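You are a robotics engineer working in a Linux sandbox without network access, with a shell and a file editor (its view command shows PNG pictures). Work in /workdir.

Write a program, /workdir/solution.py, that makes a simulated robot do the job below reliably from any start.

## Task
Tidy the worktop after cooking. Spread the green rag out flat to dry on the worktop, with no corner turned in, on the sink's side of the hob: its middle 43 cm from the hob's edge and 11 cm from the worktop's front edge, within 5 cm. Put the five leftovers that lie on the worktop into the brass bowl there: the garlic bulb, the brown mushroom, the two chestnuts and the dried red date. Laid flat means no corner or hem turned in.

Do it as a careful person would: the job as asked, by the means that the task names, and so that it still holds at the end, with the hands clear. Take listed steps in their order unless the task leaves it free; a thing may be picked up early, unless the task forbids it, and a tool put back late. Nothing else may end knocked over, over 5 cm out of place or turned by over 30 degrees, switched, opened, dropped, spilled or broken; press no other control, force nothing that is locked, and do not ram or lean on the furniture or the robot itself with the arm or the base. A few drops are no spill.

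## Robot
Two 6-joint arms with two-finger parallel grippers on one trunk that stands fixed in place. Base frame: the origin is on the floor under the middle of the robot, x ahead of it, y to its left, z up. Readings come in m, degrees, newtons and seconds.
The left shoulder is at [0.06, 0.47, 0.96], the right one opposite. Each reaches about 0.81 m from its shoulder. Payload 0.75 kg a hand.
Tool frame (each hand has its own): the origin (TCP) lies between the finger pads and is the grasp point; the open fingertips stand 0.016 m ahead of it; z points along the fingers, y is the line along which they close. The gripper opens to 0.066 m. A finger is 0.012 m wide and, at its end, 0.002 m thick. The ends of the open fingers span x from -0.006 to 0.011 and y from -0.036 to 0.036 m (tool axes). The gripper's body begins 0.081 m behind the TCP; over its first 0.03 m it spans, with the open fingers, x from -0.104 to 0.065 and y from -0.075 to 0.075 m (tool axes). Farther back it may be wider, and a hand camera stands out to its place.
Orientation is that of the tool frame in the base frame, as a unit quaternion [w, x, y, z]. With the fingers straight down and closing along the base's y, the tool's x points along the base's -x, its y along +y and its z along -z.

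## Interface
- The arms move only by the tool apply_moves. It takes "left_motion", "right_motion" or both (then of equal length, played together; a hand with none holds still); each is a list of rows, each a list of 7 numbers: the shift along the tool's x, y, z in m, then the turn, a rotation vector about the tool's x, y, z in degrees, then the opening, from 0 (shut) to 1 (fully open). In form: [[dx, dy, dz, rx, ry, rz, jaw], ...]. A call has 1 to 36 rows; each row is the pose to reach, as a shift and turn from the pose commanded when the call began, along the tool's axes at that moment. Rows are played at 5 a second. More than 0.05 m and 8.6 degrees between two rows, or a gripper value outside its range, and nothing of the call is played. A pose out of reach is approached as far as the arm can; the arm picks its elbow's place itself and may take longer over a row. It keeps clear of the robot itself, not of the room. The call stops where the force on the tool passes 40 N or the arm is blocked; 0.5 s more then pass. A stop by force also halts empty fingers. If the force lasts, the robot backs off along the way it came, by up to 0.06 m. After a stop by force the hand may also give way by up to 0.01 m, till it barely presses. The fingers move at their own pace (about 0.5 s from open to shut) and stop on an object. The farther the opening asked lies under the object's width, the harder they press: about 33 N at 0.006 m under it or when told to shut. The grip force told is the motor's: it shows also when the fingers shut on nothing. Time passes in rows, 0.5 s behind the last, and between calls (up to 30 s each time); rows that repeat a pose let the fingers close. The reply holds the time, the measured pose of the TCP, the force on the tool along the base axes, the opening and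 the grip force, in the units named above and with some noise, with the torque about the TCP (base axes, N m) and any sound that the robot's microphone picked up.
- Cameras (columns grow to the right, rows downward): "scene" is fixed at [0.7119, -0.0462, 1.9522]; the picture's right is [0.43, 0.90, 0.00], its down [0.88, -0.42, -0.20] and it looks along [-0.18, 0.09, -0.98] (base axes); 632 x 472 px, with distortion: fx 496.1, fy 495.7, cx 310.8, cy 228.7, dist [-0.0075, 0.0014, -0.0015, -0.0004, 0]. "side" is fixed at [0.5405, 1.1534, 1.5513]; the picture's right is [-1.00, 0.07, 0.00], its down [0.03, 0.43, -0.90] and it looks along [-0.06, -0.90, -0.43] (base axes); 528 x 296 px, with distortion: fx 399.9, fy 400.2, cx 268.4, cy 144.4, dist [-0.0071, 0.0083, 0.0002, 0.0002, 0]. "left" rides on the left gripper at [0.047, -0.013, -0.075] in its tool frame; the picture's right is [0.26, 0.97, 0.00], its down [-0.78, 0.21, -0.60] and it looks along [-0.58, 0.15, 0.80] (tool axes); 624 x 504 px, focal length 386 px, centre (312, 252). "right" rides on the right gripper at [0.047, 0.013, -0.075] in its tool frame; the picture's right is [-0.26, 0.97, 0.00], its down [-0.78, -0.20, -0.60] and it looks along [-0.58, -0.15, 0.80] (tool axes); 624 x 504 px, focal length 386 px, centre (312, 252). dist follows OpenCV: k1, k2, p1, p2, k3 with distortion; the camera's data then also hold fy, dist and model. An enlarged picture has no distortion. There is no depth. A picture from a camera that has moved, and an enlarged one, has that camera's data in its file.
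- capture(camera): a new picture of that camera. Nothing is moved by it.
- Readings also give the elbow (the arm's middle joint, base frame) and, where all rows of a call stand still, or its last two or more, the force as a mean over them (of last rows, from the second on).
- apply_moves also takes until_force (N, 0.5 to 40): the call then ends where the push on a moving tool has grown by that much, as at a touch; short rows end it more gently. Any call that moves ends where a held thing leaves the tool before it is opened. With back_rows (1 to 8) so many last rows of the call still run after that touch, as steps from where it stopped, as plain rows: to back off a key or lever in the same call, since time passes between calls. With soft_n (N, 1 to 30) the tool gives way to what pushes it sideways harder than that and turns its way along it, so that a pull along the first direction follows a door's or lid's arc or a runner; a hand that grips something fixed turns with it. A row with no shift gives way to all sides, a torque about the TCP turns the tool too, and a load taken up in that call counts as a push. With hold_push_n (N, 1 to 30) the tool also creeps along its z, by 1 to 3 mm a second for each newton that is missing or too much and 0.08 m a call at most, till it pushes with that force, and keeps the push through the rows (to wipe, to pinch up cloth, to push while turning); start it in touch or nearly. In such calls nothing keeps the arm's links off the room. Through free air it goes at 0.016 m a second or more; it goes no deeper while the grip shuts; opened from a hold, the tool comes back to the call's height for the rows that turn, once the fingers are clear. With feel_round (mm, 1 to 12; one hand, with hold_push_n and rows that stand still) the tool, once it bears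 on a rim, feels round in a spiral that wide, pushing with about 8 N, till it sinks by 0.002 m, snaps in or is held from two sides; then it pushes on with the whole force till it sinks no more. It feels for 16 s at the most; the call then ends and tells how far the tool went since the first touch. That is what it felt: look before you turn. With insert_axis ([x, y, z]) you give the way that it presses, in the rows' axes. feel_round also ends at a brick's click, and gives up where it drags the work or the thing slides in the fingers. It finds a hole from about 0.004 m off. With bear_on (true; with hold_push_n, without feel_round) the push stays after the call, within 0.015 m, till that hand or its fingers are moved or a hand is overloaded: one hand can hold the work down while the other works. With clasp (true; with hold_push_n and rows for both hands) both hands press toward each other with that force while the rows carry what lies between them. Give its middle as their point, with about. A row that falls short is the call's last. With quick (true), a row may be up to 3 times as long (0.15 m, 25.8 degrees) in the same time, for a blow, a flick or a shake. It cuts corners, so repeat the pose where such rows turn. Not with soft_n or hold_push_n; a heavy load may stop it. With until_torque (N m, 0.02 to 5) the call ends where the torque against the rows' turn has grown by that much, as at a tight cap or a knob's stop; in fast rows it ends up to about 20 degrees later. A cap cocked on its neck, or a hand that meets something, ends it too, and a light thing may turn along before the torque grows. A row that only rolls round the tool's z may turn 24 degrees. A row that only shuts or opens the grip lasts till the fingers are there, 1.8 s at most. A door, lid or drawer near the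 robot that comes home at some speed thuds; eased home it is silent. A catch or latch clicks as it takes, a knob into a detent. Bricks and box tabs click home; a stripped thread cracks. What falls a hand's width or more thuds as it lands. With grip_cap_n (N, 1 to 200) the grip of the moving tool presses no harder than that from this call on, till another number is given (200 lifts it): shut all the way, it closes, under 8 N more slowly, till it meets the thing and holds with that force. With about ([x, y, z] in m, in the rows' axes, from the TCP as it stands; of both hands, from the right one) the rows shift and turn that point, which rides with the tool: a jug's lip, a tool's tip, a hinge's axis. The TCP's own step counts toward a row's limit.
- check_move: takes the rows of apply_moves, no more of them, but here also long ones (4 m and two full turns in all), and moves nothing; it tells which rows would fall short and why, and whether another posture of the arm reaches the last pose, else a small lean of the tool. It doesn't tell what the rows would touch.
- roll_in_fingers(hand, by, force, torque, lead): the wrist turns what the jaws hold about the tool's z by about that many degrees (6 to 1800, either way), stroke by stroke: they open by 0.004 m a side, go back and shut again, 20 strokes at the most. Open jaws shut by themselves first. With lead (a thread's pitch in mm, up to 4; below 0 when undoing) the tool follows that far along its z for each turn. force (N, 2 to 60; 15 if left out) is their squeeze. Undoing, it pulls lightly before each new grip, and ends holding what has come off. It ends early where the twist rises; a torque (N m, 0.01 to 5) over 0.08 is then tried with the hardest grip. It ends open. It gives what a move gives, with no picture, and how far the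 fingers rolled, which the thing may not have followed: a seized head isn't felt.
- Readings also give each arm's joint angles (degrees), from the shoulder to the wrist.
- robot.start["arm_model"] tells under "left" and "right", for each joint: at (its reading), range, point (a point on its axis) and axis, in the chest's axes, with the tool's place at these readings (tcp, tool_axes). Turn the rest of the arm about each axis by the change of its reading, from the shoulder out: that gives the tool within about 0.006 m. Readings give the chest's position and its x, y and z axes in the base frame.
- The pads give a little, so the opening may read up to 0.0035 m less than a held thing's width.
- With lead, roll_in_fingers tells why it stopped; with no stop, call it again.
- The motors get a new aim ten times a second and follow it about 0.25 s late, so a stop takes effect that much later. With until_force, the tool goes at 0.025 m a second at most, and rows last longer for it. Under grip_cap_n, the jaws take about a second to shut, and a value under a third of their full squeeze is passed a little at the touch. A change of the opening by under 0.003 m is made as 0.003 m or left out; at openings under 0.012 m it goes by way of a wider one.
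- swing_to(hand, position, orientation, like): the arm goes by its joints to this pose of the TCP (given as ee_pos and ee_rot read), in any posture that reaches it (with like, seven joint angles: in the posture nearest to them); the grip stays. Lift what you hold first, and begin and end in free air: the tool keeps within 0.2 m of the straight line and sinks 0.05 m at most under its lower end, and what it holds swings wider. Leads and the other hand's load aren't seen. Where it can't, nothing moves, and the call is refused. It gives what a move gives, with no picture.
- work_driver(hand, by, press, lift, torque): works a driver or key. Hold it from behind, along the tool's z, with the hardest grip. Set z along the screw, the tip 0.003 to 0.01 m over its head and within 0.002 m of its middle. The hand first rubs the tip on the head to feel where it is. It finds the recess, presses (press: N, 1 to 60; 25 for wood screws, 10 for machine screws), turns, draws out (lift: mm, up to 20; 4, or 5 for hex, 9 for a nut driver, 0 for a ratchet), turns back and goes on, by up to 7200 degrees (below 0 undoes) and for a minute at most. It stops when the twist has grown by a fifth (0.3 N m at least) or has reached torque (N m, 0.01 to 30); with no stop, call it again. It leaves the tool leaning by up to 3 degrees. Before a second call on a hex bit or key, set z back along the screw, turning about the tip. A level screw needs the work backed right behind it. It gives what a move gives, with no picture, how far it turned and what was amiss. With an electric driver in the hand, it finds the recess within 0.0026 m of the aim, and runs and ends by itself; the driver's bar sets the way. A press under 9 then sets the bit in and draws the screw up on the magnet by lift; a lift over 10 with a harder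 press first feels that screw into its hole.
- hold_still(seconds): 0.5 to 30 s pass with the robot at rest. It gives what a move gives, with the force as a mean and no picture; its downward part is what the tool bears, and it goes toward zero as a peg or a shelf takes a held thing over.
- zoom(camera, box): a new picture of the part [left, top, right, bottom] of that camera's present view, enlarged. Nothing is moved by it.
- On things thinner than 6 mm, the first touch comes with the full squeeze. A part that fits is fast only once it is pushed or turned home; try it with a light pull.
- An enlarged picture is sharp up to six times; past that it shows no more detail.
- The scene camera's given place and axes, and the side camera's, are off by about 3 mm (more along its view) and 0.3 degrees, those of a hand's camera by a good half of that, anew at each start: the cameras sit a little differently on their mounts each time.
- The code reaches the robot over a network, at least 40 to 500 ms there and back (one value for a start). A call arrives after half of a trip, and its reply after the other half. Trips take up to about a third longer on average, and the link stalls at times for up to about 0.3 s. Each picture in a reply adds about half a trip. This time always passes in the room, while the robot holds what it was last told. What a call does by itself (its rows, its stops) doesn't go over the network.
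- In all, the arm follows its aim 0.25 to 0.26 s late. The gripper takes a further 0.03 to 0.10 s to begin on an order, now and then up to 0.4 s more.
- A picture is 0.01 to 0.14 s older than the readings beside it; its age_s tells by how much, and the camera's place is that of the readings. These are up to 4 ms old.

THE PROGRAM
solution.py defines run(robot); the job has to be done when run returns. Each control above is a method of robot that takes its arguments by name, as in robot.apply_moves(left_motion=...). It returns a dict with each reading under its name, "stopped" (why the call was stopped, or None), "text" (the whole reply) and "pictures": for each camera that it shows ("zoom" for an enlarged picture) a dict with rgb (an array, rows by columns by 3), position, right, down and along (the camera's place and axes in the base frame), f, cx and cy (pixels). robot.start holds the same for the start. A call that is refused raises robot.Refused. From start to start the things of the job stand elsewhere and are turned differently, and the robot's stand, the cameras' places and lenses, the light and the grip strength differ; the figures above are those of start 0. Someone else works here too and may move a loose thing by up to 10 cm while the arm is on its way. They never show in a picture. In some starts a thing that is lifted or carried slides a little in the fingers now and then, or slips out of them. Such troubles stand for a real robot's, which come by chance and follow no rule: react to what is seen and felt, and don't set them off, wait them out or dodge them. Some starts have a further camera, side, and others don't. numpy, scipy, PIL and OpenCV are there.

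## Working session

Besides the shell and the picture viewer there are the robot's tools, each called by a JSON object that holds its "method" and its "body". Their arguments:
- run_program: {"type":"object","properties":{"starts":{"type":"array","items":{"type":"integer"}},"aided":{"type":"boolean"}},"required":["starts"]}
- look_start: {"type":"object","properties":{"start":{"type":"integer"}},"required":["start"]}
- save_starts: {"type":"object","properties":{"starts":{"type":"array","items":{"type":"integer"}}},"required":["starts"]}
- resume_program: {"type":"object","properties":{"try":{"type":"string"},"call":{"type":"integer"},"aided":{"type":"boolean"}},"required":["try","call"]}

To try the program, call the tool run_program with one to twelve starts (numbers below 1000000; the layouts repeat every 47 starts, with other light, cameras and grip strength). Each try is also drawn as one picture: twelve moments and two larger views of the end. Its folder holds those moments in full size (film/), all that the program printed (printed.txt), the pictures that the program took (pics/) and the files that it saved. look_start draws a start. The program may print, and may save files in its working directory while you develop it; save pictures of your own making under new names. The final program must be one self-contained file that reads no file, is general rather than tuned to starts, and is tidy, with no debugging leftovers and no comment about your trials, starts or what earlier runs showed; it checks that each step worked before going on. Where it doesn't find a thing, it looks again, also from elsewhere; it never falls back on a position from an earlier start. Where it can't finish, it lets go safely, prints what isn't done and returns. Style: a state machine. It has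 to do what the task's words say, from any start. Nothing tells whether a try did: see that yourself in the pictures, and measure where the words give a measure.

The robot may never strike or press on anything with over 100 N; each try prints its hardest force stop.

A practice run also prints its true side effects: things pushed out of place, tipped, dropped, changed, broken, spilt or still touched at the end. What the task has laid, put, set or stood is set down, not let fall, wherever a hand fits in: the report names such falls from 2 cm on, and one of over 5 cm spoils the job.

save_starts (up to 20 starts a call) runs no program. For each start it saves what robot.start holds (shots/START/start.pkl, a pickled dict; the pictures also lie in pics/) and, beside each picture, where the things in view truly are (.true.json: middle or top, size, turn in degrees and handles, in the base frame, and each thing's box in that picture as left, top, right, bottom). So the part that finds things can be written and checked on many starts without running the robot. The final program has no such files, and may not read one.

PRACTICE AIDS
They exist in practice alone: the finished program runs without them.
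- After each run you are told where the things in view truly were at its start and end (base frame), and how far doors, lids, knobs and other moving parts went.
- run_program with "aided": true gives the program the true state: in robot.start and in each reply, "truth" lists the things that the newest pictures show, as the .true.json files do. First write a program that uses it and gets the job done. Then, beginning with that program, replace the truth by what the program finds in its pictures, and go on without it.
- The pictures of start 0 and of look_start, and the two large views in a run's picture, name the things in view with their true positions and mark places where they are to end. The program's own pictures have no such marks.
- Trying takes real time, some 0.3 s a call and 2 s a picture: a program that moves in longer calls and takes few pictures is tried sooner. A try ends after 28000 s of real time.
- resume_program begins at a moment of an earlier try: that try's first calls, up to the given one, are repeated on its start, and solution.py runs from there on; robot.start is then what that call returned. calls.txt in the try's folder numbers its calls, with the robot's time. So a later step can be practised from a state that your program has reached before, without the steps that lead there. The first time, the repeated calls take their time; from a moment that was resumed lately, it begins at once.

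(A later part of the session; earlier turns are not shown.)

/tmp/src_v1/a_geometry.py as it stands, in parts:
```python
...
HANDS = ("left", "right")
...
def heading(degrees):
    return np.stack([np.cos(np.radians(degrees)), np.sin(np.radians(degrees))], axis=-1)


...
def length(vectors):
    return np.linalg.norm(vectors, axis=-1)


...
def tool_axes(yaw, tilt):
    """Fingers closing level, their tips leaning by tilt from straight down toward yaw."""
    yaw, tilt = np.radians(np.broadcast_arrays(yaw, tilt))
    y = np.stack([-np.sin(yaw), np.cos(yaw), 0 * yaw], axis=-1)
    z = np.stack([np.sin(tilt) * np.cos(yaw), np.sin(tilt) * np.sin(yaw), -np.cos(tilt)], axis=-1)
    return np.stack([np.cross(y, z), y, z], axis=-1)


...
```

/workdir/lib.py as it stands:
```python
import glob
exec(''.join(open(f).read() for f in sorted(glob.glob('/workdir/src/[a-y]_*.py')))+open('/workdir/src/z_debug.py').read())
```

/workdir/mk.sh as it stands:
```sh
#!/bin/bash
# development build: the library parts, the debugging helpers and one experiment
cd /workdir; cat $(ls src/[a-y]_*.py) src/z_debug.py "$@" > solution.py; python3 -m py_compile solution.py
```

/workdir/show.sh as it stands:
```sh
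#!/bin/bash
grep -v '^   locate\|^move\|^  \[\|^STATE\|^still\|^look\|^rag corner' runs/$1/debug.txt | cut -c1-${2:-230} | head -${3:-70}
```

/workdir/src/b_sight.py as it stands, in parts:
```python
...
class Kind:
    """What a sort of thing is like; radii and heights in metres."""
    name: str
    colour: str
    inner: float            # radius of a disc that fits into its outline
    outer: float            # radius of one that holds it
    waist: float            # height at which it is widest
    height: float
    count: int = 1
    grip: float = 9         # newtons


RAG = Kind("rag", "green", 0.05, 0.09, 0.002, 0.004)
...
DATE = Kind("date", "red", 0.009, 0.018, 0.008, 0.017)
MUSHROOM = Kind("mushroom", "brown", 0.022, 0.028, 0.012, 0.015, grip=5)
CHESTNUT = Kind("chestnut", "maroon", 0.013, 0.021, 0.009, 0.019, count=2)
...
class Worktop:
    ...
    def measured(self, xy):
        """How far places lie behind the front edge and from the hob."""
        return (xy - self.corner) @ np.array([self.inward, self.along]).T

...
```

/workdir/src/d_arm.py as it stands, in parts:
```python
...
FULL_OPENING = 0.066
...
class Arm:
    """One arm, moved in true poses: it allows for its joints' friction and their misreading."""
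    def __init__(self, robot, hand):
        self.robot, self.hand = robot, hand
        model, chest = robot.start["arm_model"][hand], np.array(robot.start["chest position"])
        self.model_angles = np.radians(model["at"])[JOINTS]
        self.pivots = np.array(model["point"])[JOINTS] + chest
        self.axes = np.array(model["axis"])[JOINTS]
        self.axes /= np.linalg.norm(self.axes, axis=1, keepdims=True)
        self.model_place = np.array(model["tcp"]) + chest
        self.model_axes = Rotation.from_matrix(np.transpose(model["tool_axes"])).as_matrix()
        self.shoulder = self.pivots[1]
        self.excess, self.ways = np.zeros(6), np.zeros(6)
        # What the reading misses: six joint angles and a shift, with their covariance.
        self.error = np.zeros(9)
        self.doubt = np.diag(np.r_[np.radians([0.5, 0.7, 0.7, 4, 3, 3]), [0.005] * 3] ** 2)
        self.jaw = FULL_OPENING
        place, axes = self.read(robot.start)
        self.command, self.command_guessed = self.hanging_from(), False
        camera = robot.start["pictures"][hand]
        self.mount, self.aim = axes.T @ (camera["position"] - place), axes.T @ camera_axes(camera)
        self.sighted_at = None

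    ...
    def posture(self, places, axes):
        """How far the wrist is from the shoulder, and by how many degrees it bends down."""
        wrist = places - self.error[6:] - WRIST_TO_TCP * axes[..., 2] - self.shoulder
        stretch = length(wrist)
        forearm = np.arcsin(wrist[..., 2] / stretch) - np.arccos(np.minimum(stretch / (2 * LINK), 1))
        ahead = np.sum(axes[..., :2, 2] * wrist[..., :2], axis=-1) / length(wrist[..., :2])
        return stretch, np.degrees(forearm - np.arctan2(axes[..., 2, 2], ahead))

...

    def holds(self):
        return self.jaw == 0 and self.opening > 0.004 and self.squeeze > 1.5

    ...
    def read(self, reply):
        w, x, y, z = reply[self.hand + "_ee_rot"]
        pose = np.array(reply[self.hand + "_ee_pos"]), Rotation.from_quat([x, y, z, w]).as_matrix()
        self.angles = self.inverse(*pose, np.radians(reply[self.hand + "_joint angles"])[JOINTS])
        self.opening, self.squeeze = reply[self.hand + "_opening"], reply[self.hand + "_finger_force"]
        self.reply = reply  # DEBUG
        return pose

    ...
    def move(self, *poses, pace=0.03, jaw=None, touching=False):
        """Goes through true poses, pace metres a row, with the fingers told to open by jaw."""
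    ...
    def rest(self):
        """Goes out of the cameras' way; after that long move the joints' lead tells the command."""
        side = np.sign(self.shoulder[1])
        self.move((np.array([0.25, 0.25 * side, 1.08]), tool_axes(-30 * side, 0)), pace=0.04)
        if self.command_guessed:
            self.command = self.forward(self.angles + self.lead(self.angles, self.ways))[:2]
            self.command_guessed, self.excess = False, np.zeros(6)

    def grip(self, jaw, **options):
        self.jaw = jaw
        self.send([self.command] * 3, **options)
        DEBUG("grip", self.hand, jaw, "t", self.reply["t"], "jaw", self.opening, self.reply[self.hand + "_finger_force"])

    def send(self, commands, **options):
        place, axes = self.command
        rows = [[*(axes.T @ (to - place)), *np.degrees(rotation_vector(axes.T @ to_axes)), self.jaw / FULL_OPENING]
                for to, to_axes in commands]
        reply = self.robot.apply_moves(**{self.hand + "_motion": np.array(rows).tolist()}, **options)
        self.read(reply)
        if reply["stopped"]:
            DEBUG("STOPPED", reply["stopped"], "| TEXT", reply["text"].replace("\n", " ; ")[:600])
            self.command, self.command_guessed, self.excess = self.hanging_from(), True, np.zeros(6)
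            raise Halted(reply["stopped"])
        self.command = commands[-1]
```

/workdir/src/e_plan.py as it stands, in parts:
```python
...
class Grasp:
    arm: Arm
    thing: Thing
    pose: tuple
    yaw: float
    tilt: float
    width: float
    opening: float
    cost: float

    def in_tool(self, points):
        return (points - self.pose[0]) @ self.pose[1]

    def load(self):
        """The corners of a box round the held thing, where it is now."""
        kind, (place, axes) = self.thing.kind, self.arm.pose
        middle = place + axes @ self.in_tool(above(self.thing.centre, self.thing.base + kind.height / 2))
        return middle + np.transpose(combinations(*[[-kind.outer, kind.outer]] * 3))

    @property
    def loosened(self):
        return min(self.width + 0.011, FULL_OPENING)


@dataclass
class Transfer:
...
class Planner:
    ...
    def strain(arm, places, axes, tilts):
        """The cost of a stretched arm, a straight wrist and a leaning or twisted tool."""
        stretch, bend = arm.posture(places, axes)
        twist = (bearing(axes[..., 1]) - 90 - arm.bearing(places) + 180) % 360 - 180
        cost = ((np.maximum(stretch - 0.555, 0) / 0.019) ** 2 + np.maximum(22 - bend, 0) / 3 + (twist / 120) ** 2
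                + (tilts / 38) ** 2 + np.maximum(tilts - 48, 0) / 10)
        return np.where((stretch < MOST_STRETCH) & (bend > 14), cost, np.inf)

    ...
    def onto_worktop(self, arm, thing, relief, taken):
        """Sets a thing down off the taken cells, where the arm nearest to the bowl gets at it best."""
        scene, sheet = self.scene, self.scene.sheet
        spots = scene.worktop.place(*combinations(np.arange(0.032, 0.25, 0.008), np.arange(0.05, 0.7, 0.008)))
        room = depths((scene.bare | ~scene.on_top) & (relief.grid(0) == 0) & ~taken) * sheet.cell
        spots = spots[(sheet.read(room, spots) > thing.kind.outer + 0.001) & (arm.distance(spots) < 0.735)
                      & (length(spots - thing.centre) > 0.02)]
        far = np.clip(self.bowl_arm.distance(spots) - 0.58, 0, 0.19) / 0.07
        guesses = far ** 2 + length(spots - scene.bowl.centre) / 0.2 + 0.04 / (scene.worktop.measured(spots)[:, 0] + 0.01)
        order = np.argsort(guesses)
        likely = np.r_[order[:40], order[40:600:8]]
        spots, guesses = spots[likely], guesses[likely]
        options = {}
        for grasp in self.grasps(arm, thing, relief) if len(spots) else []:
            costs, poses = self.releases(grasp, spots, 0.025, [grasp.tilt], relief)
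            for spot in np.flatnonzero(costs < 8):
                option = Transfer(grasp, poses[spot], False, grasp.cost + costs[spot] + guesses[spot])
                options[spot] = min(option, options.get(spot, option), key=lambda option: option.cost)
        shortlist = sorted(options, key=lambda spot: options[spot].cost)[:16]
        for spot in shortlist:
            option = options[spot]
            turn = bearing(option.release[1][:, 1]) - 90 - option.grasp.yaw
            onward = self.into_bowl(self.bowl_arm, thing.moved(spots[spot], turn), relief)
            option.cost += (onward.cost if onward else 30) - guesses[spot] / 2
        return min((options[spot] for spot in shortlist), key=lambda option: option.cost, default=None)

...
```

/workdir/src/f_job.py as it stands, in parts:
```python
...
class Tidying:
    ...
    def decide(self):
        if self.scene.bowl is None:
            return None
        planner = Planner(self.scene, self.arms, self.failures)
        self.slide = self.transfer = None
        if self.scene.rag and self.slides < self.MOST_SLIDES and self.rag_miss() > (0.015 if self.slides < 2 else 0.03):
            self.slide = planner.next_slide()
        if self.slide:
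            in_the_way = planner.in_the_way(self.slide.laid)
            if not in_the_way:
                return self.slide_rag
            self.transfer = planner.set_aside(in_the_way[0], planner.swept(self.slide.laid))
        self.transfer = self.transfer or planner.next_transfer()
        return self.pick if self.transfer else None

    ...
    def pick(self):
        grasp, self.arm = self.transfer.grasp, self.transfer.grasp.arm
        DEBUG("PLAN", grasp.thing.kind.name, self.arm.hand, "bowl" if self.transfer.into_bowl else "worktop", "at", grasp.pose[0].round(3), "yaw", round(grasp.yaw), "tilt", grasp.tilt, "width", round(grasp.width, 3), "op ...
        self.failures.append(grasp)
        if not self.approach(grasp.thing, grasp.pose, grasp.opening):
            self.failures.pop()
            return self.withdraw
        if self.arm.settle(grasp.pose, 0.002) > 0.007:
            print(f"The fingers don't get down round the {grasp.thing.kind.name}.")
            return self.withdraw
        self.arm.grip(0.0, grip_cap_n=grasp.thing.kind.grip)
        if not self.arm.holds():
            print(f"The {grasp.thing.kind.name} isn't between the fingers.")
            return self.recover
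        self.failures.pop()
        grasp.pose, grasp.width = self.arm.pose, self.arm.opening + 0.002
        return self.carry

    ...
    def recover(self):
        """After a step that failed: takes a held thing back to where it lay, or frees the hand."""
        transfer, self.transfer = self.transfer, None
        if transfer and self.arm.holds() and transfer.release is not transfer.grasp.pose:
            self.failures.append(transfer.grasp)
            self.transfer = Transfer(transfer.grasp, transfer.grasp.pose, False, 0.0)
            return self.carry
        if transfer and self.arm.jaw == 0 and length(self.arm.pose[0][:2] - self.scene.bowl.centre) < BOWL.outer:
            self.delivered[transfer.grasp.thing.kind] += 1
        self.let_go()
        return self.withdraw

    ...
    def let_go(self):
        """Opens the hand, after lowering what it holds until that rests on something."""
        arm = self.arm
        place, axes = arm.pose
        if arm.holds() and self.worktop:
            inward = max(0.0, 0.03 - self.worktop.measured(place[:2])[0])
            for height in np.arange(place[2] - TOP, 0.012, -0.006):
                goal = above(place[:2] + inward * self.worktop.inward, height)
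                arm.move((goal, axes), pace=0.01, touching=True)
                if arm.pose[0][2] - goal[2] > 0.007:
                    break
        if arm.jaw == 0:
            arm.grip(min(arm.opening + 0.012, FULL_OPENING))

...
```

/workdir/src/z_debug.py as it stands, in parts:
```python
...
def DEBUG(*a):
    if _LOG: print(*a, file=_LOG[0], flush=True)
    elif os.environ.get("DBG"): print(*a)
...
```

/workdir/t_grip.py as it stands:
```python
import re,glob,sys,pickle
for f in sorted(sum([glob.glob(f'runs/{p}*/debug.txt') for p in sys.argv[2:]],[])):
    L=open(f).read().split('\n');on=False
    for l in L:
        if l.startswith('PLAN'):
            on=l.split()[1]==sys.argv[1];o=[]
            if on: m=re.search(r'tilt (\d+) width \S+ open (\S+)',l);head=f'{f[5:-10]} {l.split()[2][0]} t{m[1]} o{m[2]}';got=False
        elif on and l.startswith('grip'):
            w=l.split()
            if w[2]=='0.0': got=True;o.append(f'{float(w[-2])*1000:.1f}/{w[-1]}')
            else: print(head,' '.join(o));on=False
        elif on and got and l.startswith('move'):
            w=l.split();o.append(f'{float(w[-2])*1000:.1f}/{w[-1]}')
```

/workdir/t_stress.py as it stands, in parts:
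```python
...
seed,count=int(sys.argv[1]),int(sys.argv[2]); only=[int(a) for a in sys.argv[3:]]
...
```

```bash
cd /workdir; for k in date chestnut garlic; do python3 t_grip.py $k 011 012 013 014 016 017 | awk '{print $5}' | cut -d/ -f2 | sort -n | tail -6 | tr '\n' ' '; echo $k; done; grep -A16 'PLAN mushroom left bowl' runs/017_start308/debug.txt | grep '^move\|^STOP\|^PLAN' | cut -c1-520 | head -12; cat t_fr4.py
```

```text
8.6 8.6 8.7 9.2 19.9 21.8 date
8.8 8.9 9.0 9.0 9.1 9.1 chestnut
8.6 8.7 8.8 8.8 9.0 9.0 garlic
PLAN mushroom left bowl at [ 0.612 -0.02   0.915] yaw -48 tilt 54 width 0.012 open 0.036 cost 4.1 12.4 release [ 0.542 -0.098  0.952] tilt 56.0
move left 16 t 193.1 miss mm [-1.3  0.6  2.3] ways [-1  1 -1  1 -1 -1] travel [-10.2  55.  -41.8  14.  -66.4 -37.4] excess [-0.16  0.51 -0.55  1.01  0.31 -0.95] J3 61.0 minJ5 24.0 F [-21.0, 14.3, -1.6] jaw 0.036 0.1
move left 8 t 196.1 miss mm [-0.8 -2.5  3.5] ways [ 1  1 -1  1 -1 -1] travel [ 0.5 10.1 -9.   0.6 -1.3 -0.6] excess [-0.17  0.33  0.16  0.47 -0.06 -0.36] J3 52.0 minJ5 22.0 F [-23.7, 19.1, 0.0] jaw 0.036 0.0
move left 5 t 197.9 miss mm [-1.1 -1.   0.4] ways [ 1  1 -1 -1 -1  1] travel [ 0.   2.1 -1.4 -0.2 -0.7  0.6] excess [-0.22  0.43 -0.15  0.02  0.31 -0.29] J3 51.0 minJ5 22.0 F [-20.2, 14.9, 2.4] jaw 0.036 0.0
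STOPPED stopped in row 10 (left hand): the force on the tool passed its limit at 40 N (the readings are from after the stop); the commanded pose is now the measured one | TEXT t: 203.8 ; left_ee_pos: [0.5611, -0.0696, 0.9934] ; left_ee_rot: [0.432, 0.349, 0.803, -0.217] ; left_wrist_force: [-19.9, 20.6, -6.7] ; left_wrist_torque: [-0.26, -0.34, 0.04] ; left_opening: 0.0094 ; left_finger_force: 10.6 ; left_joint angles: [46.2, 49.9, 0.0, 41.6, 6.6, 30.9, -4.7] ; left_elbow: [0.2451, 0.277, 1.1079] ; right_ee_pos: [0
move left 9 t 206.3 miss mm [ 2.4 -0.  11.7] ways [-1  1  1  1 -1 -1] travel [ -6.6   1.    6.4  10.5  -6.9 -13.7] excess [ 0.2   0.46  0.75 -0.63 -0.19  0.96] J3 48.0 minJ5 24.0 F [5.4, -4.1, 6.9] jaw 0.0094 11.1
PLAN mushroom left bowl at [ 0.611 -0.021  0.915] yaw -24 tilt 56 width 0.012 open 0.024 cost 7.7 16.4 release [ 0.55  -0.088  0.952] tilt 56.0
move left 16 t 225.0 miss mm [2.1 0.6 9.4] ways [-1  1 -1 -1 -1  1] travel [ -1.9  57.9 -46.7 -38.3 -58.4  28.5] excess [ 0.24  0.33  0.93 -0.9  -0.48  0.92] J3 57.0 minJ5 31.0 F [-16.9, 20.4, -0.5] jaw 0.0223 0.1
move left 8 t 228.0 miss mm [ 0.1 -3.1  6. ] ways [-1  1 -1  1 -1 -1] travel [-0.7 10.  -8.6 -0.8 -1.6  0.8] excess [ 0.01  0.16  1.39 -0.51 -0.51  0.4 ] J3 48.0 minJ5 29.0 F [-20.2, 23.1, 1.4] jaw 0.0223 0.1
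move left 5 t 229.8 miss mm [ 0.5 -1.5  5.6] ways [-1  1 -1 -1 -1 -1] travel [-0.4  2.  -1.9  0.7 -0.3 -0.6] excess [ 0.11  0.32  1.16 -0.85 -0.46  1.03] J3 46.0 minJ5 29.0 F [-21.1, 22.4, 2.0] jaw 0.0223 0.0
move left 3 t 231.2 miss mm [ 1.  -2.   5.1] ways [-1  1  1 -1 -1  1] travel [-0.   0.2 -0.4  0.3  0.1 -0.4] excess [ 0.13 -0.06  0.91 -1.17 -0.53  0.95] J3 46.0 minJ5 29.0 F [-12.1, 13.2, 1.5] jaw 0.0223 0.0
STOPPED stopped in row 9 (left hand): the force on the tool passed its limit at 40 N (the readings are from after the stop); the commanded pose is now the measured one | TEXT t: 235.7 ; left_ee_pos: [0.5723, -0.0643, 1.0143] ; left_ee_rot: [0.455, 0.284, 0.822, -0.192] ; left_wrist_force: [-23.7, 27.3, -6.0] ; left_wrist_torque: [-0.28, -0.13, -0.06] ; left_opening: 0.0096 ; left_finger_force: 3.7 ; left_joint angles: [47.5, 50.6, 0.0, 37.0, -8.5, 33.6, 13.6] ; left_elbow: [0.2421, 0.271, 1.1038] ; right_ee_pos: [0
from lib import *
import re,glob,types
SEQ=[]
for run in sorted(glob.glob('runs/006*')):
    L=pickle.load(open(run+'/log.pkl','rb'));lines=[l for l in open(run+'/printed.txt') if l.startswith('move')]
    rb=types.SimpleNamespace(start=L[0][2]);A={h:Arm(rb,h) for h in HANDS};C={};S={h:[] for h in HANDS}
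    for h,a in A.items():
        p,R,J=a.forward(a.angles);e=rotation_vector(tool_axes(0,0)@R.T)
        l=np.zeros(6);l[[1,3,5]]=np.linalg.solve(J[3:,[1,3,5]],e);C[h]=a.forward(a.angles+l)[:2]
    for l,(k,r) in zip(lines,[(k,r) for t,k,r in L if t=='apply_moves']):
        h=l.split()[1];a=A[h];row=np.array(k[h+'_motion'][-1]);p,R=C[h];C[h]=p+R@row[:3],R@rotation(np.radians(row[3:6]))
        ways=np.array(re.search(r'ways \[(.*?)\]',l)[1].split(),float)
        q0=a.angles;P,R=a.read(r);q=a.angles;lag=np.degrees(a.inverse(*C[h],q)-q);sh=a.shoulder[:2];W=P-0.2*R[:,2]
        if run.endswith('start2') and h=='left' or np.degrees(q[2])<28:continue
        S[h].append((np.degrees(q-q0),ways,lag,np.linalg.norm(W[:2]-sh),a.forward(q)[2][:3],np.degrees(q[2])))
    SEQ+=list(S.values())
def model(r,ways):
    sag=np.array([0.04,-1.42-5.3*(r-.5),0.05,-0.19,-0.17,0.1]);m=np.array([0.16,1.18+.8*(r-.5),.55,.11,.28,.18])
    return sag+ways*m
for g,g2 in ((0,0),(.3,0),(.5,0),(.7,0),(1,0),(.5,.3),(.5,-.3),(.3,.3)):
    E=[]
    for S in SEQ:
        b=np.zeros((6,3))
        for tr,ways,lag,r,J,el in S:
            w=ways.astype(int);ok=tr*ways>0.5
            e=(lag-model(r,ways)-b[range(6),w])*ok
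            b[range(6),w]+=g*e;b[range(6),-w]+=g*g2*e
            E.append(J@np.radians(e)*1000)
    E=np.array(E);print(g,g2,np.sqrt((E**2).mean(0)).round(2),np.abs(E).max(0).round(1))
for S in SEQ[3:8:2]:
    for tr,ways,lag,r,J,el in S: print(ways.astype(int),tr.round(0),(lag-model(r,ways)).round(2),round(r,2),round(el))
    print()
```

View /workdir/runs/017_start308/survey06.jpg

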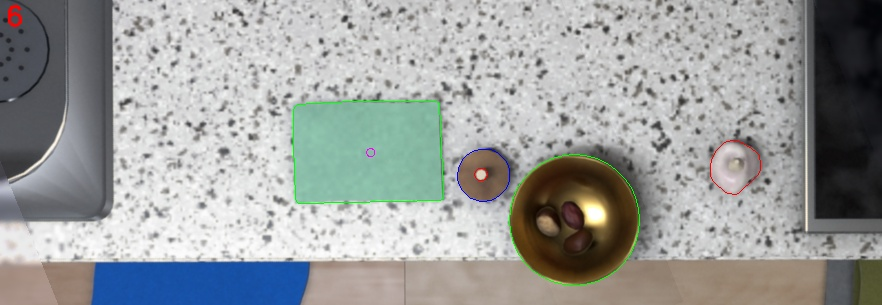

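```bash
cd /workdir; cat > /tmp/exp_fr.py <<'E'
def _run(robot):
    arms = [Arm(robot, h) for h in HANDS]
    for a in arms: a.rest()
    for a in arms:
        side = np.sign(a.shoulder[1]); yaw = -45 * side
        def pose(stretch, z, tilt=56):
            axes = tool_axes(yaw, tilt); dz = z - 0.2 * axes[2, 2] - a.shoulder[2]
            w = a.shoulder + np.r_[np.sqrt(stretch ** 2 - dz ** 2) * heading(yaw), dz]
            return w + 0.2 * axes[:, 2], axes
        a.move(pose(0.50, 1.0), pace=0.04)
        for pace in (0.04, 0.02, 0.01, 0.004):
            for name, seq in (("level", [pose(0.588, 1.0)]), ("rising", [pose(0.54, 0.99), pose(0.588, 1.06)]), ("sinking", [pose(0.54, 1.06), pose(0.588, 0.99)])):
                for what, poses in (("out", seq), ("back", [pose(0.53, 1.0)])):
                    try:
                        a.move(*poses, pace=pace); r = "ok"
                    except Halted as e:
                        r = "STOP"
                    DEBUG("RES", a.hand, pace, name, what, r, "J3", np.degrees(a.angles[2]).round(), "F", length(np.array(a.reply[a.hand + "_wrist_force"])).round(1))
                    if r == "STOP":
                        try: a.move(pose(0.53, 1.0), pace=0.005)
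                        except Halted: pass
                        a.rest(); a.move(pose(0.53, 1.0), pace=0.04)
        a.rest()
E
./mk.sh /tmp/exp_fr.py
```

```text
(no output)
```

{"method": "run_program", "body": {"starts": [308,307,14], "aided": true}}

```text
start 308: the program ran to its end; ended at 253 s after 83 calls; force stops 13, the hardest at 40 N; side effects: none; picture: runs/018_start308/film.png
truly, at the start (base frame, m): green rag middle [0.61, 0.299, 0.881], its own corners [[0.545, 0.359, 0.881], [0.578, 0.216, 0.881], [0.675, 0.24, 0.881], [0.641, 0.381, 0.881]], 100% lying open; worktop top [0.69, -0.1, 0.88], turned -90.0 degrees; dried jujube middle [0.535, -0.275, 0.888], turned -90.0 degrees; brass bowl middle [0.565, -0.114, 0.908], turned -90.0 degrees; garlic bulb middle [0.616, -0.273, 0.898], turned -164.0 degrees; shiitake mushroom middle [0.612, 0.077, 0.897], turned 89.0 degrees; chestnut middle [0.535, 0.075, 0.89], turned -90.0 degrees; chestnut middle [0.535, 0.13, 0.89], turned -90.0 degrees
truly, at the end (base frame, m): green rag middle [0.61, 0.299, 0.881], its own corners [[0.545, 0.359, 0.881], [0.578, 0.216, 0.881], [0.675, 0.24, 0.881], [0.641, 0.381, 0.881]], 100% lying open; worktop top [0.69, -0.1, 0.88], turned -90.0 degrees; dried jujube middle [0.535, -0.275, 0.888], turned -90.0 degrees; brass bowl middle [0.565, -0.114, 0.908], turned -90.0 degrees; garlic bulb middle [0.616, -0.273, 0.898], turned -164.0 degrees; shiitake mushroom middle [0.612, 0.077, 0.897], turned 89.0 degrees; chestnut middle [0.535, 0.075, 0.89], turned -90.0 degrees; chestnut middle [0.535, 0.13, 0.89], turned -90.0 degrees
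truly, parts that move: top kitchen drawer slides from 0 (shut) to 400 (open) mm: 0 at the start, 0 to 0 on the way, 0 at the end

start 307: the program ran to its end; ended at 171 s after 56 calls; force stops 0; side effects: none; picture: runs/018_start307/film.png
truly, at the start (base frame, m): green rag middle [0.61, 0.299, 0.881], its own corners [[0.545, 0.359, 0.881], [0.578, 0.216, 0.881], [0.675, 0.24, 0.881], [0.641, 0.381, 0.881]], 100% lying open; worktop top [0.69, -0.1, 0.88], turned -90.0 degrees; dried jujube middle [0.535, -0.275, 0.888], turned -90.0 degrees; brass bowl middle [0.565, -0.114, 0.908], turned -90.0 degrees; garlic bulb middle [0.677, -0.192, 0.898], turned 72.0 degrees; shiitake mushroom middle [0.611, 0.052, 0.897], turned 157.0 degrees; chestnut middle [0.535, 0.075, 0.89], turned -90.0 degrees; chestnut middle [0.535, 0.13, 0.89], turned -90.0 degrees
truly, at the end (base frame, m): green rag middle [0.61, 0.299, 0.881], its own corners [[0.545, 0.359, 0.881], [0.578, 0.216, 0.881], [0.675, 0.24, 0.881], [0.641, 0.381, 0.881]], 100% lying open; worktop top [0.69, -0.1, 0.88], turned -90.0 degrees; dried jujube middle [0.535, -0.275, 0.888], turned -90.0 degrees; brass bowl middle [0.565, -0.114, 0.908], turned -90.0 degrees; garlic bulb middle [0.677, -0.192, 0.898], turned 72.0 degrees; shiitake mushroom middle [0.611, 0.052, 0.897], turned 157.0 degrees; chestnut middle [0.535, 0.075, 0.89], turned -90.0 degrees; chestnut middle [0.535, 0.13, 0.89], turned -90.0 degrees
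truly, parts that move: top kitchen drawer slides from 0 (shut) to 400 (open) mm: 0 at the start, 0 to 0 on the way, 0 at the end

start 14: the program ran to its end; ended at 231 s after 80 calls; force stops 8, the hardest at 40 N; side effects: none; picture: runs/018_start14/film.png
truly, at the start (base frame, m): green rag middle [0.61, 0.249, 0.881], its own corners [[0.545, 0.309, 0.881], [0.578, 0.166, 0.881], [0.675, 0.19, 0.881], [0.641, 0.331, 0.881]], 100% lying open; worktop top [0.69, -0.15, 0.88], turned -90.0 degrees; dried jujube middle [0.535, -0.325, 0.888], turned -90.0 degrees; brass bowl middle [0.565, -0.164, 0.908], turned -90.0 degrees; garlic bulb middle [0.659, -0.333, 0.898], turned 17.0 degrees; shiitake mushroom middle [0.626, 0.003, 0.897], turned 136.0 degrees; chestnut middle [0.535, 0.025, 0.89], turned -90.0 degrees; chestnut middle [0.535, 0.08, 0.89], turned -90.0 degrees
truly, at the end (base frame, m): green rag middle [0.61, 0.249, 0.881], its own corners [[0.545, 0.309, 0.881], [0.578, 0.166, 0.881], [0.675, 0.19, 0.881], [0.641, 0.331, 0.881]], 100% lying open; worktop top [0.69, -0.15, 0.88], turned -90.0 degrees; dried jujube middle [0.535, -0.325, 0.888], turned -90.0 degrees; brass bowl middle [0.565, -0.164, 0.908], turned -90.0 degrees; garlic bulb middle [0.659, -0.333, 0.898], turned 17.0 degrees; shiitake mushroom middle [0.626, 0.003, 0.897], turned 136.0 degrees; chestnut middle [0.535, 0.025, 0.89], turned -90.0 degrees; chestnut middle [0.535, 0.08, 0.89], turned -90.0 degrees
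truly, parts that move: top kitchen drawer slides from 0 (shut) to 400 (open) mm: 0 at the start, 0 to 0 on the way, 0 at the end
```

```bash
cd /workdir; for s in 308 307 14; do grep '^RES' runs/018_start$s/debug.txt | awk '{printf "%s %s %s %s %s J%d F%d\n",substr($2,1,1),$3,$4,$5,$6,$8,$10}' > /tmp/r$s.txt; done; paste <(awk '{print $1,$2,$3,$4}' /tmp/r308.txt) <(cut -d' ' -f5- /tmp/r308.txt) <(cut -d' ' -f5- /tmp/r307.txt) <(cut -d' ' -f5- /tmp/r14.txt) | column -t
```

```text
bash: column: command not found
```

```bash
cd /workdir; for s in 308 307 14; do echo start $s; awk '{k=$1" "$2; a[k]=a[k]" | "substr($3,1,3)"-"$4" "$5" "$6" "$7; if(!(k in o)){o[k]=++n; ks[n]=k}} END{for(i=1;i<=n;i++)print ks[i],a[ks[i]]}' /tmp/r$s.txt; done
```

```text
start 308
l 0.04  | lev-out ok J38 F39 | lev-back STOP J51 F30 | ris-out ok J38 F38 | ris-back ok J69 F29 | sin-out ok J35 F39 | sin-back STOP J40 F35
l 0.02  | lev-out ok J37 F39 | lev-back STOP J43 F33 | ris-out ok J37 F37 | ris-back ok J69 F28 | sin-out ok J37 F38 | sin-back STOP J44 F35
l 0.01  | lev-out ok J38 F38 | lev-back STOP J42 F36 | ris-out ok J39 F37 | ris-back ok J70 F29 | sin-out ok J40 F37 | sin-back STOP J43 F33
l 0.004  | lev-out ok J38 F39 | lev-back STOP J41 F37 | ris-out ok J37 F38 | ris-back STOP J39 F37 | sin-out ok J37 F38 | sin-back STOP J40 F36
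r 0.04  | lev-out ok J38 F35 | lev-back ok J69 F26 | ris-out ok J38 F34 | ris-back ok J69 F25 | sin-out ok J39 F35 | sin-back ok J69 F26
r 0.02  | lev-out ok J38 F34 | lev-back ok J69 F26 | ris-out ok J39 F33 | ris-back ok J69 F26 | sin-out ok J38 F35 | sin-back ok J69 F25
r 0.01  | lev-out ok J40 F35 | lev-back ok J69 F26 | ris-out ok J39 F34 | ris-back ok J69 F28 | sin-out ok J37 F34 | sin-back ok J69 F24
r 0.004  | lev-out ok J39 F33 | lev-back ok J69 F26 | ris-out ok J39 F34 | ris-back ok J69 F27 | sin-out ok J38 F35 | sin-back ok J69 F25
start 307
l 0.04  | lev-out ok J38 F31 | lev-back ok J69 F25 | ris-out ok J39 F31 | ris-back ok J69 F24 | sin-out ok J38 F32 | sin-back ok J69 F25
l 0.02  | lev-out ok J38 F32 | lev-back ok J69 F25 | ris-out ok J39 F30 | ris-back ok J69 F24 | sin-out ok J38 F28 | sin-back ok J69 F25
l 0.01  | lev-out ok J38 F31 | lev-back ok J69 F24 | ris-out ok J38 F31 | ris-back ok J69 F25 | sin-out ok J38 F31 | sin-back ok J69 F24
l 0.004  | lev-out ok J38 F32 | lev-back ok J69 F25 | ris-out ok J38 F31 | ris-back ok J69 F24 | sin-out ok J38 F31 | sin-back ok J69 F25
r 0.04  | lev-out ok J38 F32 | lev-back ok J69 F24 | ris-out ok J38 F32 | ris-back ok J69 F24 | sin-out ok J38 F28 | sin-back ok J69 F25
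r 0.02  | lev-out ok J38 F33 | lev-back ok J69 F25 | ris-out ok J38 F33 | ris-back ok J69 F23 | sin-out ok J38 F32 | sin-back ok J69 F24
r 0.01  | lev-out ok J38 F32 | lev-back ok J69 F24 | ris-out ok J38 F33 | ris-back ok J69 F26 | sin-out ok J38 F19 | sin-back ok J69 F25
r 0.004  | lev-out ok J38 F33 | lev-back ok J69 F23 | ris-out ok J38 F31 | ris-back ok J69 F24 | sin-out ok J38 F33 | sin-back ok J69 F24
start 14
l 0.04  | lev-out ok J38 F37 | lev-back ok J69 F29 | ris-out ok J38 F36 | ris-back ok J69 F28 | sin-out ok J38 F38 | sin-back ok J69 F28
l 0.02  | lev-out ok J39 F37 | lev-back ok J69 F29 | ris-out ok J38 F37 | ris-back ok J69 F28 | sin-out ok J39 F39 | sin-back ok J69 F22
l 0.01  | lev-out ok J38 F38 | lev-back STOP J43 F34 | ris-out ok J38 F37 | ris-back ok J69 F29 | sin-out ok J38 F38 | sin-back STOP J43 F35
l 0.004  | lev-out ok J39 F38 | lev-back STOP J43 F35 | ris-out ok J38 F38 | ris-back STOP J40 F30 | sin-out ok J38 F37 | sin-back STOP J41 F35
r 0.04  | lev-out ok J39 F38 | lev-back ok J69 F28 | ris-out ok J38 F38 | ris-back ok J69 F28 | sin-out ok J38 F37 | sin-back ok J69 F28
r 0.02  | lev-out ok J39 F37 | lev-back ok J69 F27 | ris-out ok J39 F37 | ris-back ok J69 F28 | sin-out ok J39 F37 | sin-back ok J69 F28
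r 0.01  | lev-out ok J39 F37 | lev-back ok J69 F28 | ris-out ok J38 F38 | ris-back ok J69 F29 | sin-out ok J38 F38 | sin-back ok J69 F26
r 0.004  | lev-out ok J38 F37 | lev-back STOP J42 F34 | ris-out ok J38 F37 | ris-back STOP J41 F29 | sin-out ok J38 F38 | sin-back STOP J42 F30
```

```bash
cd /workdir; ./show.sh 017_start318 235 70; ./show.sh 017_start300 200 14
```

```text
SURVEY 0 rag (array([0.087, 0.635]), array([0.101, 0.15 ], dtype=float32)) bowl [ 0.561 -0.108] [('date', 0.531, -0.268), ('mushroom', 0.57, 0.008), ('chestnut', 0.531, 0.136), ('chestnut', 0.53, 0.08), ('garlic', 0.614, -0.271)] in: [
PLAN mushroom left worktop at [0.568 0.01  0.916] yaw -42 tilt 44 width 0.012 open 0.036 cost 2.3 11.9 release [0.55  0.001 0.916] tilt 44.0
settle miss [1.1 0.7 0.6]
grip left 0.0 t 22.6 jaw 0.0 18.0
grip left 0.012 t 25.4 jaw 0.0121 0.0
SURVEY 1 rag (array([0.087, 0.636]), array([0.101, 0.15 ], dtype=float32)) bowl [ 0.561 -0.108] [('date', 0.531, -0.268), ('mushroom', 0.646, 0.013), ('chestnut', 0.531, 0.136), ('chestnut', 0.53, 0.08), ('garlic', 0.614, -0.271)] in: 
PLAN mushroom left worktop at [0.643 0.016 0.915] yaw -44 tilt 58 width 0.012 open 0.036 cost 6.8 18.3 release [0.547 0.    0.915] tilt 58.0
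settle miss [-0.9 -1.3  1. ]
grip left 0.0 t 45.1 jaw 0.0099 3.5
STOPPED stopped in row 9 (left hand): the held thing left the tool; the commanded pose is now the measured one | TEXT t: 48.0 ; left_ee_pos: [0.5593, -0.0065, 0.9287] ; left_ee_rot: [0.481, 0.118, 0.867, -0.06] ; left_wrist_force: [-3.
grip left 0.012 t 49.9 jaw 0.0121 0.0
SURVEY 2 rag (array([0.087, 0.635]), array([0.101, 0.15 ], dtype=float32)) bowl [ 0.561 -0.108] [('date', 0.531, -0.268), ('mushroom', 0.556, -0.001), ('chestnut', 0.531, 0.136), ('chestnut', 0.53, 0.08), ('garlic', 0.614, -0.271)] in:
PLAN slide left [0.597 0.275 0.901] [0.613 0.072 0.901] tilt 40.0
press miss [ 2.8 -0.6 -1.3]
slide miss [ 2.2 -1.8 -1.3]
SURVEY 3 rag (array([0.113, 0.476]), array([0.1 , 0.15], dtype=float32)) bowl [ 0.561 -0.108] [('date', 0.531, -0.268), ('mushroom', 0.556, -0.001), ('chestnut', 0.531, 0.136), ('chestnut', 0.53, 0.08), ('garlic', 0.614, -0.271)] in: [
PLAN slide left [0.618 0.117 0.901] [0.612 0.073 0.901] tilt 40.0
press miss [ 2.  -2.4 -1.3]
slide miss [ 2.7 -1.5 -1. ]
SURVEY 4 rag (array([0.116, 0.45 ]), array([0.101, 0.15 ], dtype=float32)) bowl [ 0.561 -0.108] [('date', 0.531, -0.268), ('mushroom', 0.556, -0.001), ('chestnut', 0.531, 0.136), ('chestnut', 0.53, 0.08), ('garlic', 0.614, -0.271)] in:
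  options date [None, ('r', True, 1.1, 4.4)]
  options chestnut [('l', True, 1.3, 26.5), None, ('l', False, 1.3, 36.3), None]
  options chestnut [('l', True, 1.7, 26.4), ('r', True, 4.6, 8.7), ('l', False, 1.8, 18.0), ('r', False, 5.0, 12.5)]
PLAN date right bowl at [ 0.535 -0.268  0.896] yaw -1 tilt 0 width 0.021 open 0.045 cost 1.1 4.4 release [ 0.561 -0.108  0.915] tilt 24.0
settle miss [-0.6  1.3 -0. ]
grip right 0.0 t 114.0 jaw 0.0193 8.0
settle miss [-0.9  0.9  1.9]
grip right 0.032299999999999995 t 124.1 jaw 0.0322 0.1
SURVEY 5 rag (array([0.116, 0.45 ]), array([0.101, 0.15 ], dtype=float32)) bowl [ 0.561 -0.108] [('mushroom', 0.556, -0.001), ('chestnut', 0.531, 0.136), ('chestnut', 0.53, 0.08), ('garlic', 0.614, -0.271)] in: []
  options chestnut [('l', True, 1.3, 24.8), None, ('l', False, 1.3, 36.2), None]
  options chestnut [('l', True, 1.7, 25.1), ('r', True, 4.9, 8.3), ('l', False, 2.0, 35.8), ('r', False, 5.4, 13.9)]
PLAN chestnut right bowl at [0.525 0.079 0.897] yaw 38 tilt 54 width 0.031 open 0.048 cost 4.9 8.3 release [ 0.572 -0.107  0.926] tilt 32.0
settle miss [-0.8  0.6 -0.6]
grip right 0.0 t 145.2 jaw 0.0292 7.3
settle miss [-0.5 -0.1 -3.1]
grip right 0.0422 t 155.0 jaw 0.0421 0.0
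SURVEY 6 rag (array([0.116, 0.45 ]), array([0.101, 0.15 ], dtype=float32)) bowl [ 0.561 -0.108] [('mushroom', 0.556, -0.001), ('chestnut', 0.531, 0.136), ('garlic', 0.614, -0.271)] in: []
  options chestnut [('l', True, 1.3, 24.8), None, ('l', False, 1.9, 35.8), None]
PLAN chestnut left bowl at [0.533 0.13  0.898] yaw -53 tilt 16 width 0.03 open 0.054 cost 1.3 24.8 release [ 0.538 -0.082  0.951] tilt 64.0
settle miss [-0.3 -0.8  1.3]
grip left 0.0 t 173.7 jaw 0.0293 7.3
settle miss [-0.5 -0.6  0.5]
grip left 0.042300000000000004 t 184.3 jaw 0.0423 0.0
SURVEY 7 rag (array([0.116, 0.45 ]), array([0.101, 0.15 ], dtype=float32)) bowl [ 0.561 -0.108] [('mushroom', 0.556, -0.001), ('garlic', 0.614, -0.271)] in: []
  options mushroom [('l', True, 2.3, 13.6), ('r', True, 4.6, 7.8), ('l', False, 2.3, 13.3), ('r', False, 4.9, 11.6)]
PLAN mushroom right bowl at [ 0.552 -0.001  0.915] yaw 7 tilt 52 width 0.012 open 0.03 cost 4.6 7.8 release [ 0.549 -0.125  0.945] tilt 24.0
settle miss [ 0.1 -0.1  0.7]
grip right 0.0 t 205.6 jaw 0.0086 11.2
settle miss [-1.1  1.4 -0.7]
grip right 0.0216 t 215.3 jaw 0.0218 0.1
SURVEY 8 rag (array([0.116, 0.45 ]), array([0.101, 0.15 ], dtype=float32)) bowl [ 0.558 -0.109] [('garlic', 0.614, -0.271)] in: ['mushroom']
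  options garlic [None, ('r', True, 0.9, 4.8)]
PLAN garlic right bowl at [ 0.614 -0.271  0.899] yaw -4 tilt 20 width 0.051 open 0.066 cost 0.9 4.8 release [ 0.573 -0.098  0.928] tilt 32.0
settle miss [-1.4  0.4 -1.4]
grip right 0.0 t 232.7 jaw 0.049 8.4
settle miss [-0.1  1.4  3. ]
grip right 0.062 t 242.6 jaw 0.0623 0.2
SURVEY 9 rag (array([0.116, 0.45 ]), array([0.101, 0.15 ], dtype=float32)) bowl [ 0.558 -0.11 ] [] in: ['mushroom', 'garlic']
SURVEY 0 rag (array([0.086, 0.641]), array([0.101, 0.149], dtype=float32)) bowl [ 0.518 -0.064] [('date', 0.488, -0.225), ('mushroom', 0.618, 0.125), ('chestnut', 0.488, 0.181), ('chestnut', 0.488, 0.
PLAN mushroom left worktop at [0.617 0.126 0.916] yaw -32 tilt 32 width 0.012 open 0.036 cost 1.8 11.8 release [0.508 0.04  0.917] tilt 32.0
settle miss [ 0.3 -0.6  1.8]
grip left 0.0 t 20.4 jaw 0.0095 6.5
settle miss [0.8 0.2 0.5]
grip left 0.0225 t 27.7 jaw 0.0224 0.1
SURVEY 1 rag (array([0.086, 0.641]), array([0.101, 0.149], dtype=float32)) bowl [ 0.518 -0.064] [('date', 0.488, -0.225), ('mushroom', 0.507, 0.038), ('chestnut', 0.488, 0.181), ('chestnut', 0.488, 0.
PLAN slide left [0.567 0.32  0.902] [0.583 0.109 0.902] tilt 28.0
press miss [ 2.4 -0.9 -1.8]
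slide miss [ 4.6  0.4 -2.5]
SURVEY 2 rag (array([0.099, 0.434]), array([0.101, 0.15 ], dtype=float32)) bowl [ 0.518 -0.064] [('date', 0.488, -0.225), ('mushroom', 0.507, 0.038), ('chestnut', 0.488, 0.181), ('chestnut', 0.488, 0.
  options date [None, ('r', True, 1.1, 4.3)]
  options chestnut [('l', True, 1.7, 16.3), None, ('l', False, 1.9, 35.3), None]
  options chestnut [('l', True, 1.2, 16.8), ('r', True, 5.7, 9.4), ('l', False, 1.4, 34.8), ('r', False, 6.0, 13.5)]
```

```bash
cd /workdir; python3 - <<'E'
def edit(p, *pairs):
    s=open(p).read()
    for a,b in pairs:
        assert s.count(a)==1,(p,a,s.count(a))
        s=s.replace(a,b)
    open(p,'w').write(s)
edit('src/b_sight.py',
 ("    grip: float = 9         # newtons\n", "    grip: float = 9         # newtons\n    shut: float = 0.0       # the opening to ask for, which bounds the squeeze on a brittle thing\n"),
 ("0.012, 0.015, grip=5)", "0.012, 0.015, grip=7.5, shut=0.008)"))
edit('src/d_arm.py',
 ("        self.jaw = FULL_OPENING\n", "        self.jaw, self.stalls = FULL_OPENING, 0\n"),
 ("""    def holds(self):
        return self.jaw == 0 and""", """    @property
    def shut(self):
        return self.jaw < 0.01

    def holds(self):
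        return self.shut and"""),
 ("""            raise Halted""", """            self.stalls += self.posture(*self.pose)[0] > 0.565 and length(np.array(reply[self.hand + "_wrist_force"])) > 20
            raise Halted"""))
edit('src/f_job.py',
 ("self.arm.grip(0.0, grip_cap_n", "self.arm.grip(grasp.thing.kind.shut, grip_cap_n"),
 ("if transfer and self.arm.jaw == 0 and", "if transfer and self.arm.shut and"),
 ("        if arm.jaw == 0:\n", "        if arm.shut:\n"),
 ("(0.015 if self.slides < 2 else 0.03)", "(0.015 if self.slides < 3 else 0.03)"))
edit('src/e_plan.py',
 ("""        cost = ((np.maximum(stretch - 0.555, 0) / 0.019) ** 2 + np.maximum(22 - bend, 0) / 3 + (twist / 120) ** 2
                + (tilts / 38) ** 2 + np.maximum(tilts - 48, 0) / 10)""",
  """        wariness = 1 + 3 * min(arm.stalls, 2)
        cost = (wariness * (np.maximum(stretch - 0.555, 0) / 0.019) ** 2 + np.maximum(22 - bend, 0) / 3
                + (twist / 120) ** 2 + (tilts / 38) ** 2 + np.maximum(tilts - 48, 0) / 10)"""),
 ("np.arange(0.032, 0.25, 0.008), np.arange(0.05, 0.7, 0.008)))", "np.arange(thing.kind.outer + 0.003, 0.25, 0.008), np.arange(0.05, 0.7, 0.008)))"),
 ("""        guesses = far ** 2 + length(spots - scene.bowl.centre) / 0.2 + 0.04 / (scene.worktop.measured(spots)[:, 0] + 0.01)
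""", """        guesses = far ** 2 + length(spots - scene.bowl.centre) / 0.2 + (0.033 / scene.worktop.measured(spots)[:, 0]) ** 3
"""))
E
./mk.sh; cat t_stress.py; (timeout 500 python3 t_plan.py 25 26 30 16 0 > /tmp/p0.txt 2>&1 & timeout 500 python3 t_plan.py 36 42 40 17 2 > /tmp/p1.txt 2>&1; wait); cat /tmp/p0.txt /tmp/p1.txt | sort -n | cut -c1-330
```

```text
from lib import *
import lib,json,sys,time,types
from t_see import see
lib.DEBUG=lambda *a:None
seed,count=int(sys.argv[1]),int(sys.argv[2]); only=[int(a) for a in sys.argv[3:]]
def gap(a,b):
    if cv2.pointPolygonTest(np.float32(b.outline),tuple(map(float,a.centre)),False)>0: return -1
    return min(-cv2.pointPolygonTest(np.float32(b.outline),tuple(map(float,p)),True) for p in traced(a.outline,24))
for trial in only or range(seed,seed+count):
    rng=np.random.default_rng(trial);s=rng.integers(47)
    d=pickle.load(open(f'shots/{s}/start.pkl','rb'));sc=see([d['pictures']['scene']]);sc.gathered=[];sc.heap=sc.heap[:0]
    if len(sc.loose)<5: continue
    arms=[Arm(types.SimpleNamespace(start=d),h) for h in HANDS];o=[];victim=(sc.loose+[sc.rag,sc.bowl])[rng.choice(7,p=[.08,.42,.12,.12,.2,.03,.03])];note=''
    def disturb(th):
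        global victim,note
        if th is not victim: return False
        victim=None
        for _ in range(200):
            n=th.moved(th.centre+rng.uniform(.07,.1)*heading(rng.uniform(0,360)));m=sc.worktop.measured(n.outline)
            if m[:,0].min()>-.004-.02*(th.kind is BOWL) and m[:,1].min()>.006 and m[:,1].max()<.745 and all(gap(n,t)>.007 and gap(t,n)>.007 for t in sc.things if t is not th):
                note=f'{th.kind.name}->{(sc.worktop.measured(n.centre)*1000).round().astype(int)} d{min(a.distance(n.centre) for a in arms):.3f}'
                if th.kind is RAG: sc.rag=n
                elif th.kind is BOWL: sc.bowl=n
                else: sc.loose[sc.loose.index(th)]=n
                return True
    def do(T):
        g=T.grasp;th=g.thing
        if disturb(th) or T.into_bowl and disturb(sc.bowl): return
        c=T.release[0]+T.release[1]@g.in_tool(above(th.centre,th.kind.waist))
        o.append(f"{th.kind.name[:1]}:{g.arm.hand[0]}{'B' if T.into_bowl else 'w'}{g.cost:.0f}")
        n=th.moved(c[:2],bearing(T.release[1][:,1])-90-g.yaw);sc.loose.remove(th)
        if T.into_bowl:
            n.base=max(.006,c[2]-TOP-th.kind.waist-.008);o[-1]+=f'h{(c[2]-TOP-th.kind.waist)*1000:.0f}'
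            if th.kind in (MUSHROOM,GARLIC): n.base=.018;sc.gathered.append(n)
            else: sc.heap=np.vstack([sc.heap,sc.sheet.xy[sc.sheet.filled(n.outline)]])
        else: sc.loose.append(n)
    bad=''
    for k in range(16):
        P=Planner(sc,arms,[]);T=None
        if length(sc.rag.centre-sc.worktop.place(.11,.43))>.015 and 'rag' not in o:
            S=P.next_slide()
            if S:
                B=P.in_the_way(S.laid)
                if not B:
                    if not disturb(sc.rag): sc.rag=S.laid;o.append('rag')
                    continue
                T=P.set_aside(B[0],P.swept(S.laid))
            if T is None: bad+=' ORDER' if S else ' NOSLIDE'
        if not sc.loose: break
        T=T or P.next_transfer()
        if T is None: bad+=' STUCK';break
        do(T)
    else: bad+=' LOOP'
    print(trial,s,(sc.worktop.corner-[.473,-.342]).round(2),note,' '.join(o),bad and '!!'+bad,flush=True)
    if only:
        for th in sc.loose:
            R=Relief(sc,without=[th]);P=Planner(sc,arms,[])
            print('  ',th.kind.name,th.centre.round(3),'bowl',sc.bowl.centre.round(3),[(a.hand,a.distance(th.centre).round(3),[(int(g.tilt),round(g.cost,1)) for g in P.grasps(a,th,R)]) for a in arms],[P.into_bowl(a,th,R) is not None for a in arms])
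0 [0.01 0.01] 9s m:lw t36 s55 c9 @[ 31 338] | rag t36 press[ -3 -30] sh[0 0] | d:rB t0 s-2 c3 h10 | c:rB t44 s63 c6 h24 | c:rB t54 s81 c11 h31 | m:rB t36 s62 c5 h25 | g:rB t20 s53 c5 h43
2 [ 0.01 -0.1 ] 4s m:rw t40 s74 c8 @[ 55 114] | rag t44 press[-10   1] sh[0 0] | d:rB t4 s-49 c3 h10 | c:rB t24 s51 c4 h25 | c:rB t36 s50 c5 h24 | m:rB t12 s-19 c4 h34 | g:rB t8 s56 c4 h38
16 [0.01 0.05] 11s m:lw t24 s52 c10 @[ 31 338] | rag t28 press[ -3 -30] sh[0 0] | d:rB t0 s15 c4 h18 | c:rB t54 s74 c10 h23 | c:lB t0 s40 c12 h33 | m:lB t24 s57 c7 h37 | g:rB t40 s58 c6 h44
17 [0.   0.05] 11s m:lw t32 s63 c11 @[ 31 330] | rag t28 press[ -4 -30] sh[0 0] | d:rB t0 s13 c4 h15 | c:rB t52 s78 c9 h25 | c:lB t0 s41 c14 h38 | m:lB t24 s57 c10 h42 | g:rB t8 s50 c7 h46
25 [ 0.05 -0.  ] 12s m:lw t44 s62 c12 @[ 31 338] | rag t40 press[-12 -19] sh[0 0] | d:rB t0 s37 c4 h15 | c:rB t54 s69 c8 h18 | c:lw t24 s58 c17 @[ 24 426] | c:rB t54 s83 c11 h29 | m:rB t50 s67 c7 h35 | g:rB t40 s67 c6 h43
26 [0.05 0.  ] 13s m:lw t40 s59 c11 @[ 31 338] | rag t40 press[-13 -29] sh[0 0] | d:rB t0 s36 c4 h15 | c:rB t52 s67 c8 h20 | c:lw t24 s56 c17 @[ 24 426] | c:rB t54 s83 c11 h29 | m:rB t50 s57 c7 h36 | g:rB t20 s55 c5 h41
30 [0.05 0.  ] 15s m:rw t40 s79 c9 @[ 63 114] | rag t40 press[-13 -29] sh[0 0] | d:rB t0 s32 c4 h16 | c:rB t52 s66 c8 h22 | c:lw t36 s31 c14 @[ 32 362] | c:rB t44 s80 c9 h28 | m:rB t12 s58 c5 h34 | g:rB t36 s59 c9 h43
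36 [0.05 0.01] 15s m:lw t44 s59 c11 @[ 31 330] | rag t40 press[-13 -29] sh[0 0] | d:rB t0 s38 c4 h15 | c:rB t54 s68 c8 h25 | c:lw t24 s52 c18 @[ 24 418] | c:rB t52 s82 c12 h30 | m:rB t50 s68 c7 h34 | g:rB t16 s55 c5 h45
40 [0.01 0.06] 8s m:lw t28 s57 c12 @[ 31 330] | rag t28 press[ -3 -30] sh[0 0] | d:rB t0 s23 c4 h16 | c:rB t54 s83 c10 h27 | c:lB t0 s37 c15 h41 | m:lB t24 s51 c6 h32 | g:rB t16 s49 c7 h47
42 [0.05 0.  ] 13s m:lw t52 s81 c15 @[ 31 330] | rag t40 press[-14 -28] sh[0 0] | d:rB t0 s32 c4 h15 | c:rB t52 s69 c8 h19 | c:lw t24 s52 c16 @[ 24 426] | c:rB t52 s78 c9 h28 | m:rB t48 s65 c7 h35 | g:rB t12 s58 c6 h39
```

```bash
cd /workdir; python3 - <<'E'
p='src/d_arm.py';s=open(p).read()
a='''self.stalls += self.posture(*self.pose)[0] > 0.565 and length(np.array(reply[self.hand + "_wrist_force"])) > 20'''
assert a in s
open(p,'w').write(s.replace(a,'''self.stalls += "force" in reply["stopped"]'''))
E
./mk.sh; (timeout 560 python3 t_stress.py 1000 48 > /tmp/p0.txt 2>&1 & timeout 560 python3 t_stress.py 2000 48 > /tmp/p1.txt 2>&1; wait); cat /tmp/p0.txt /tmp/p1.txt | wc -l;  cat /tmp/p0.txt /tmp/p1.txt | grep '!!\|h5[0-9]\|h6[0-9]\|Error' | cut -c1-200
```

```text
94
1035 9 [ 0.   -0.04] mushroom->[234 345] d0.777 rag d:rB1h10 c:rB2h24 c:rB3h28 g:rB3h28 !! STUCK
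2005 14 [ 0.05 -0.05] mushroom->[178 335] d0.758 rag d:rB1h11 c:rB3h27 c:rB4h28 g:rB1h28 !! STUCK
2018 14 [ 0.05 -0.05] mushroom->[200 386] d0.805 rag d:rB1h11 c:rB3h27 c:rB4h28 g:rB1h28 !! STUCK
2019 14 [ 0.05 -0.05] mushroom->[181 376] d0.783 d:rB1h11 c:rB3h27 c:rB4h28 g:rB1h28 !! ORDER ORDER ORDER ORDER ORDER STUCK
```

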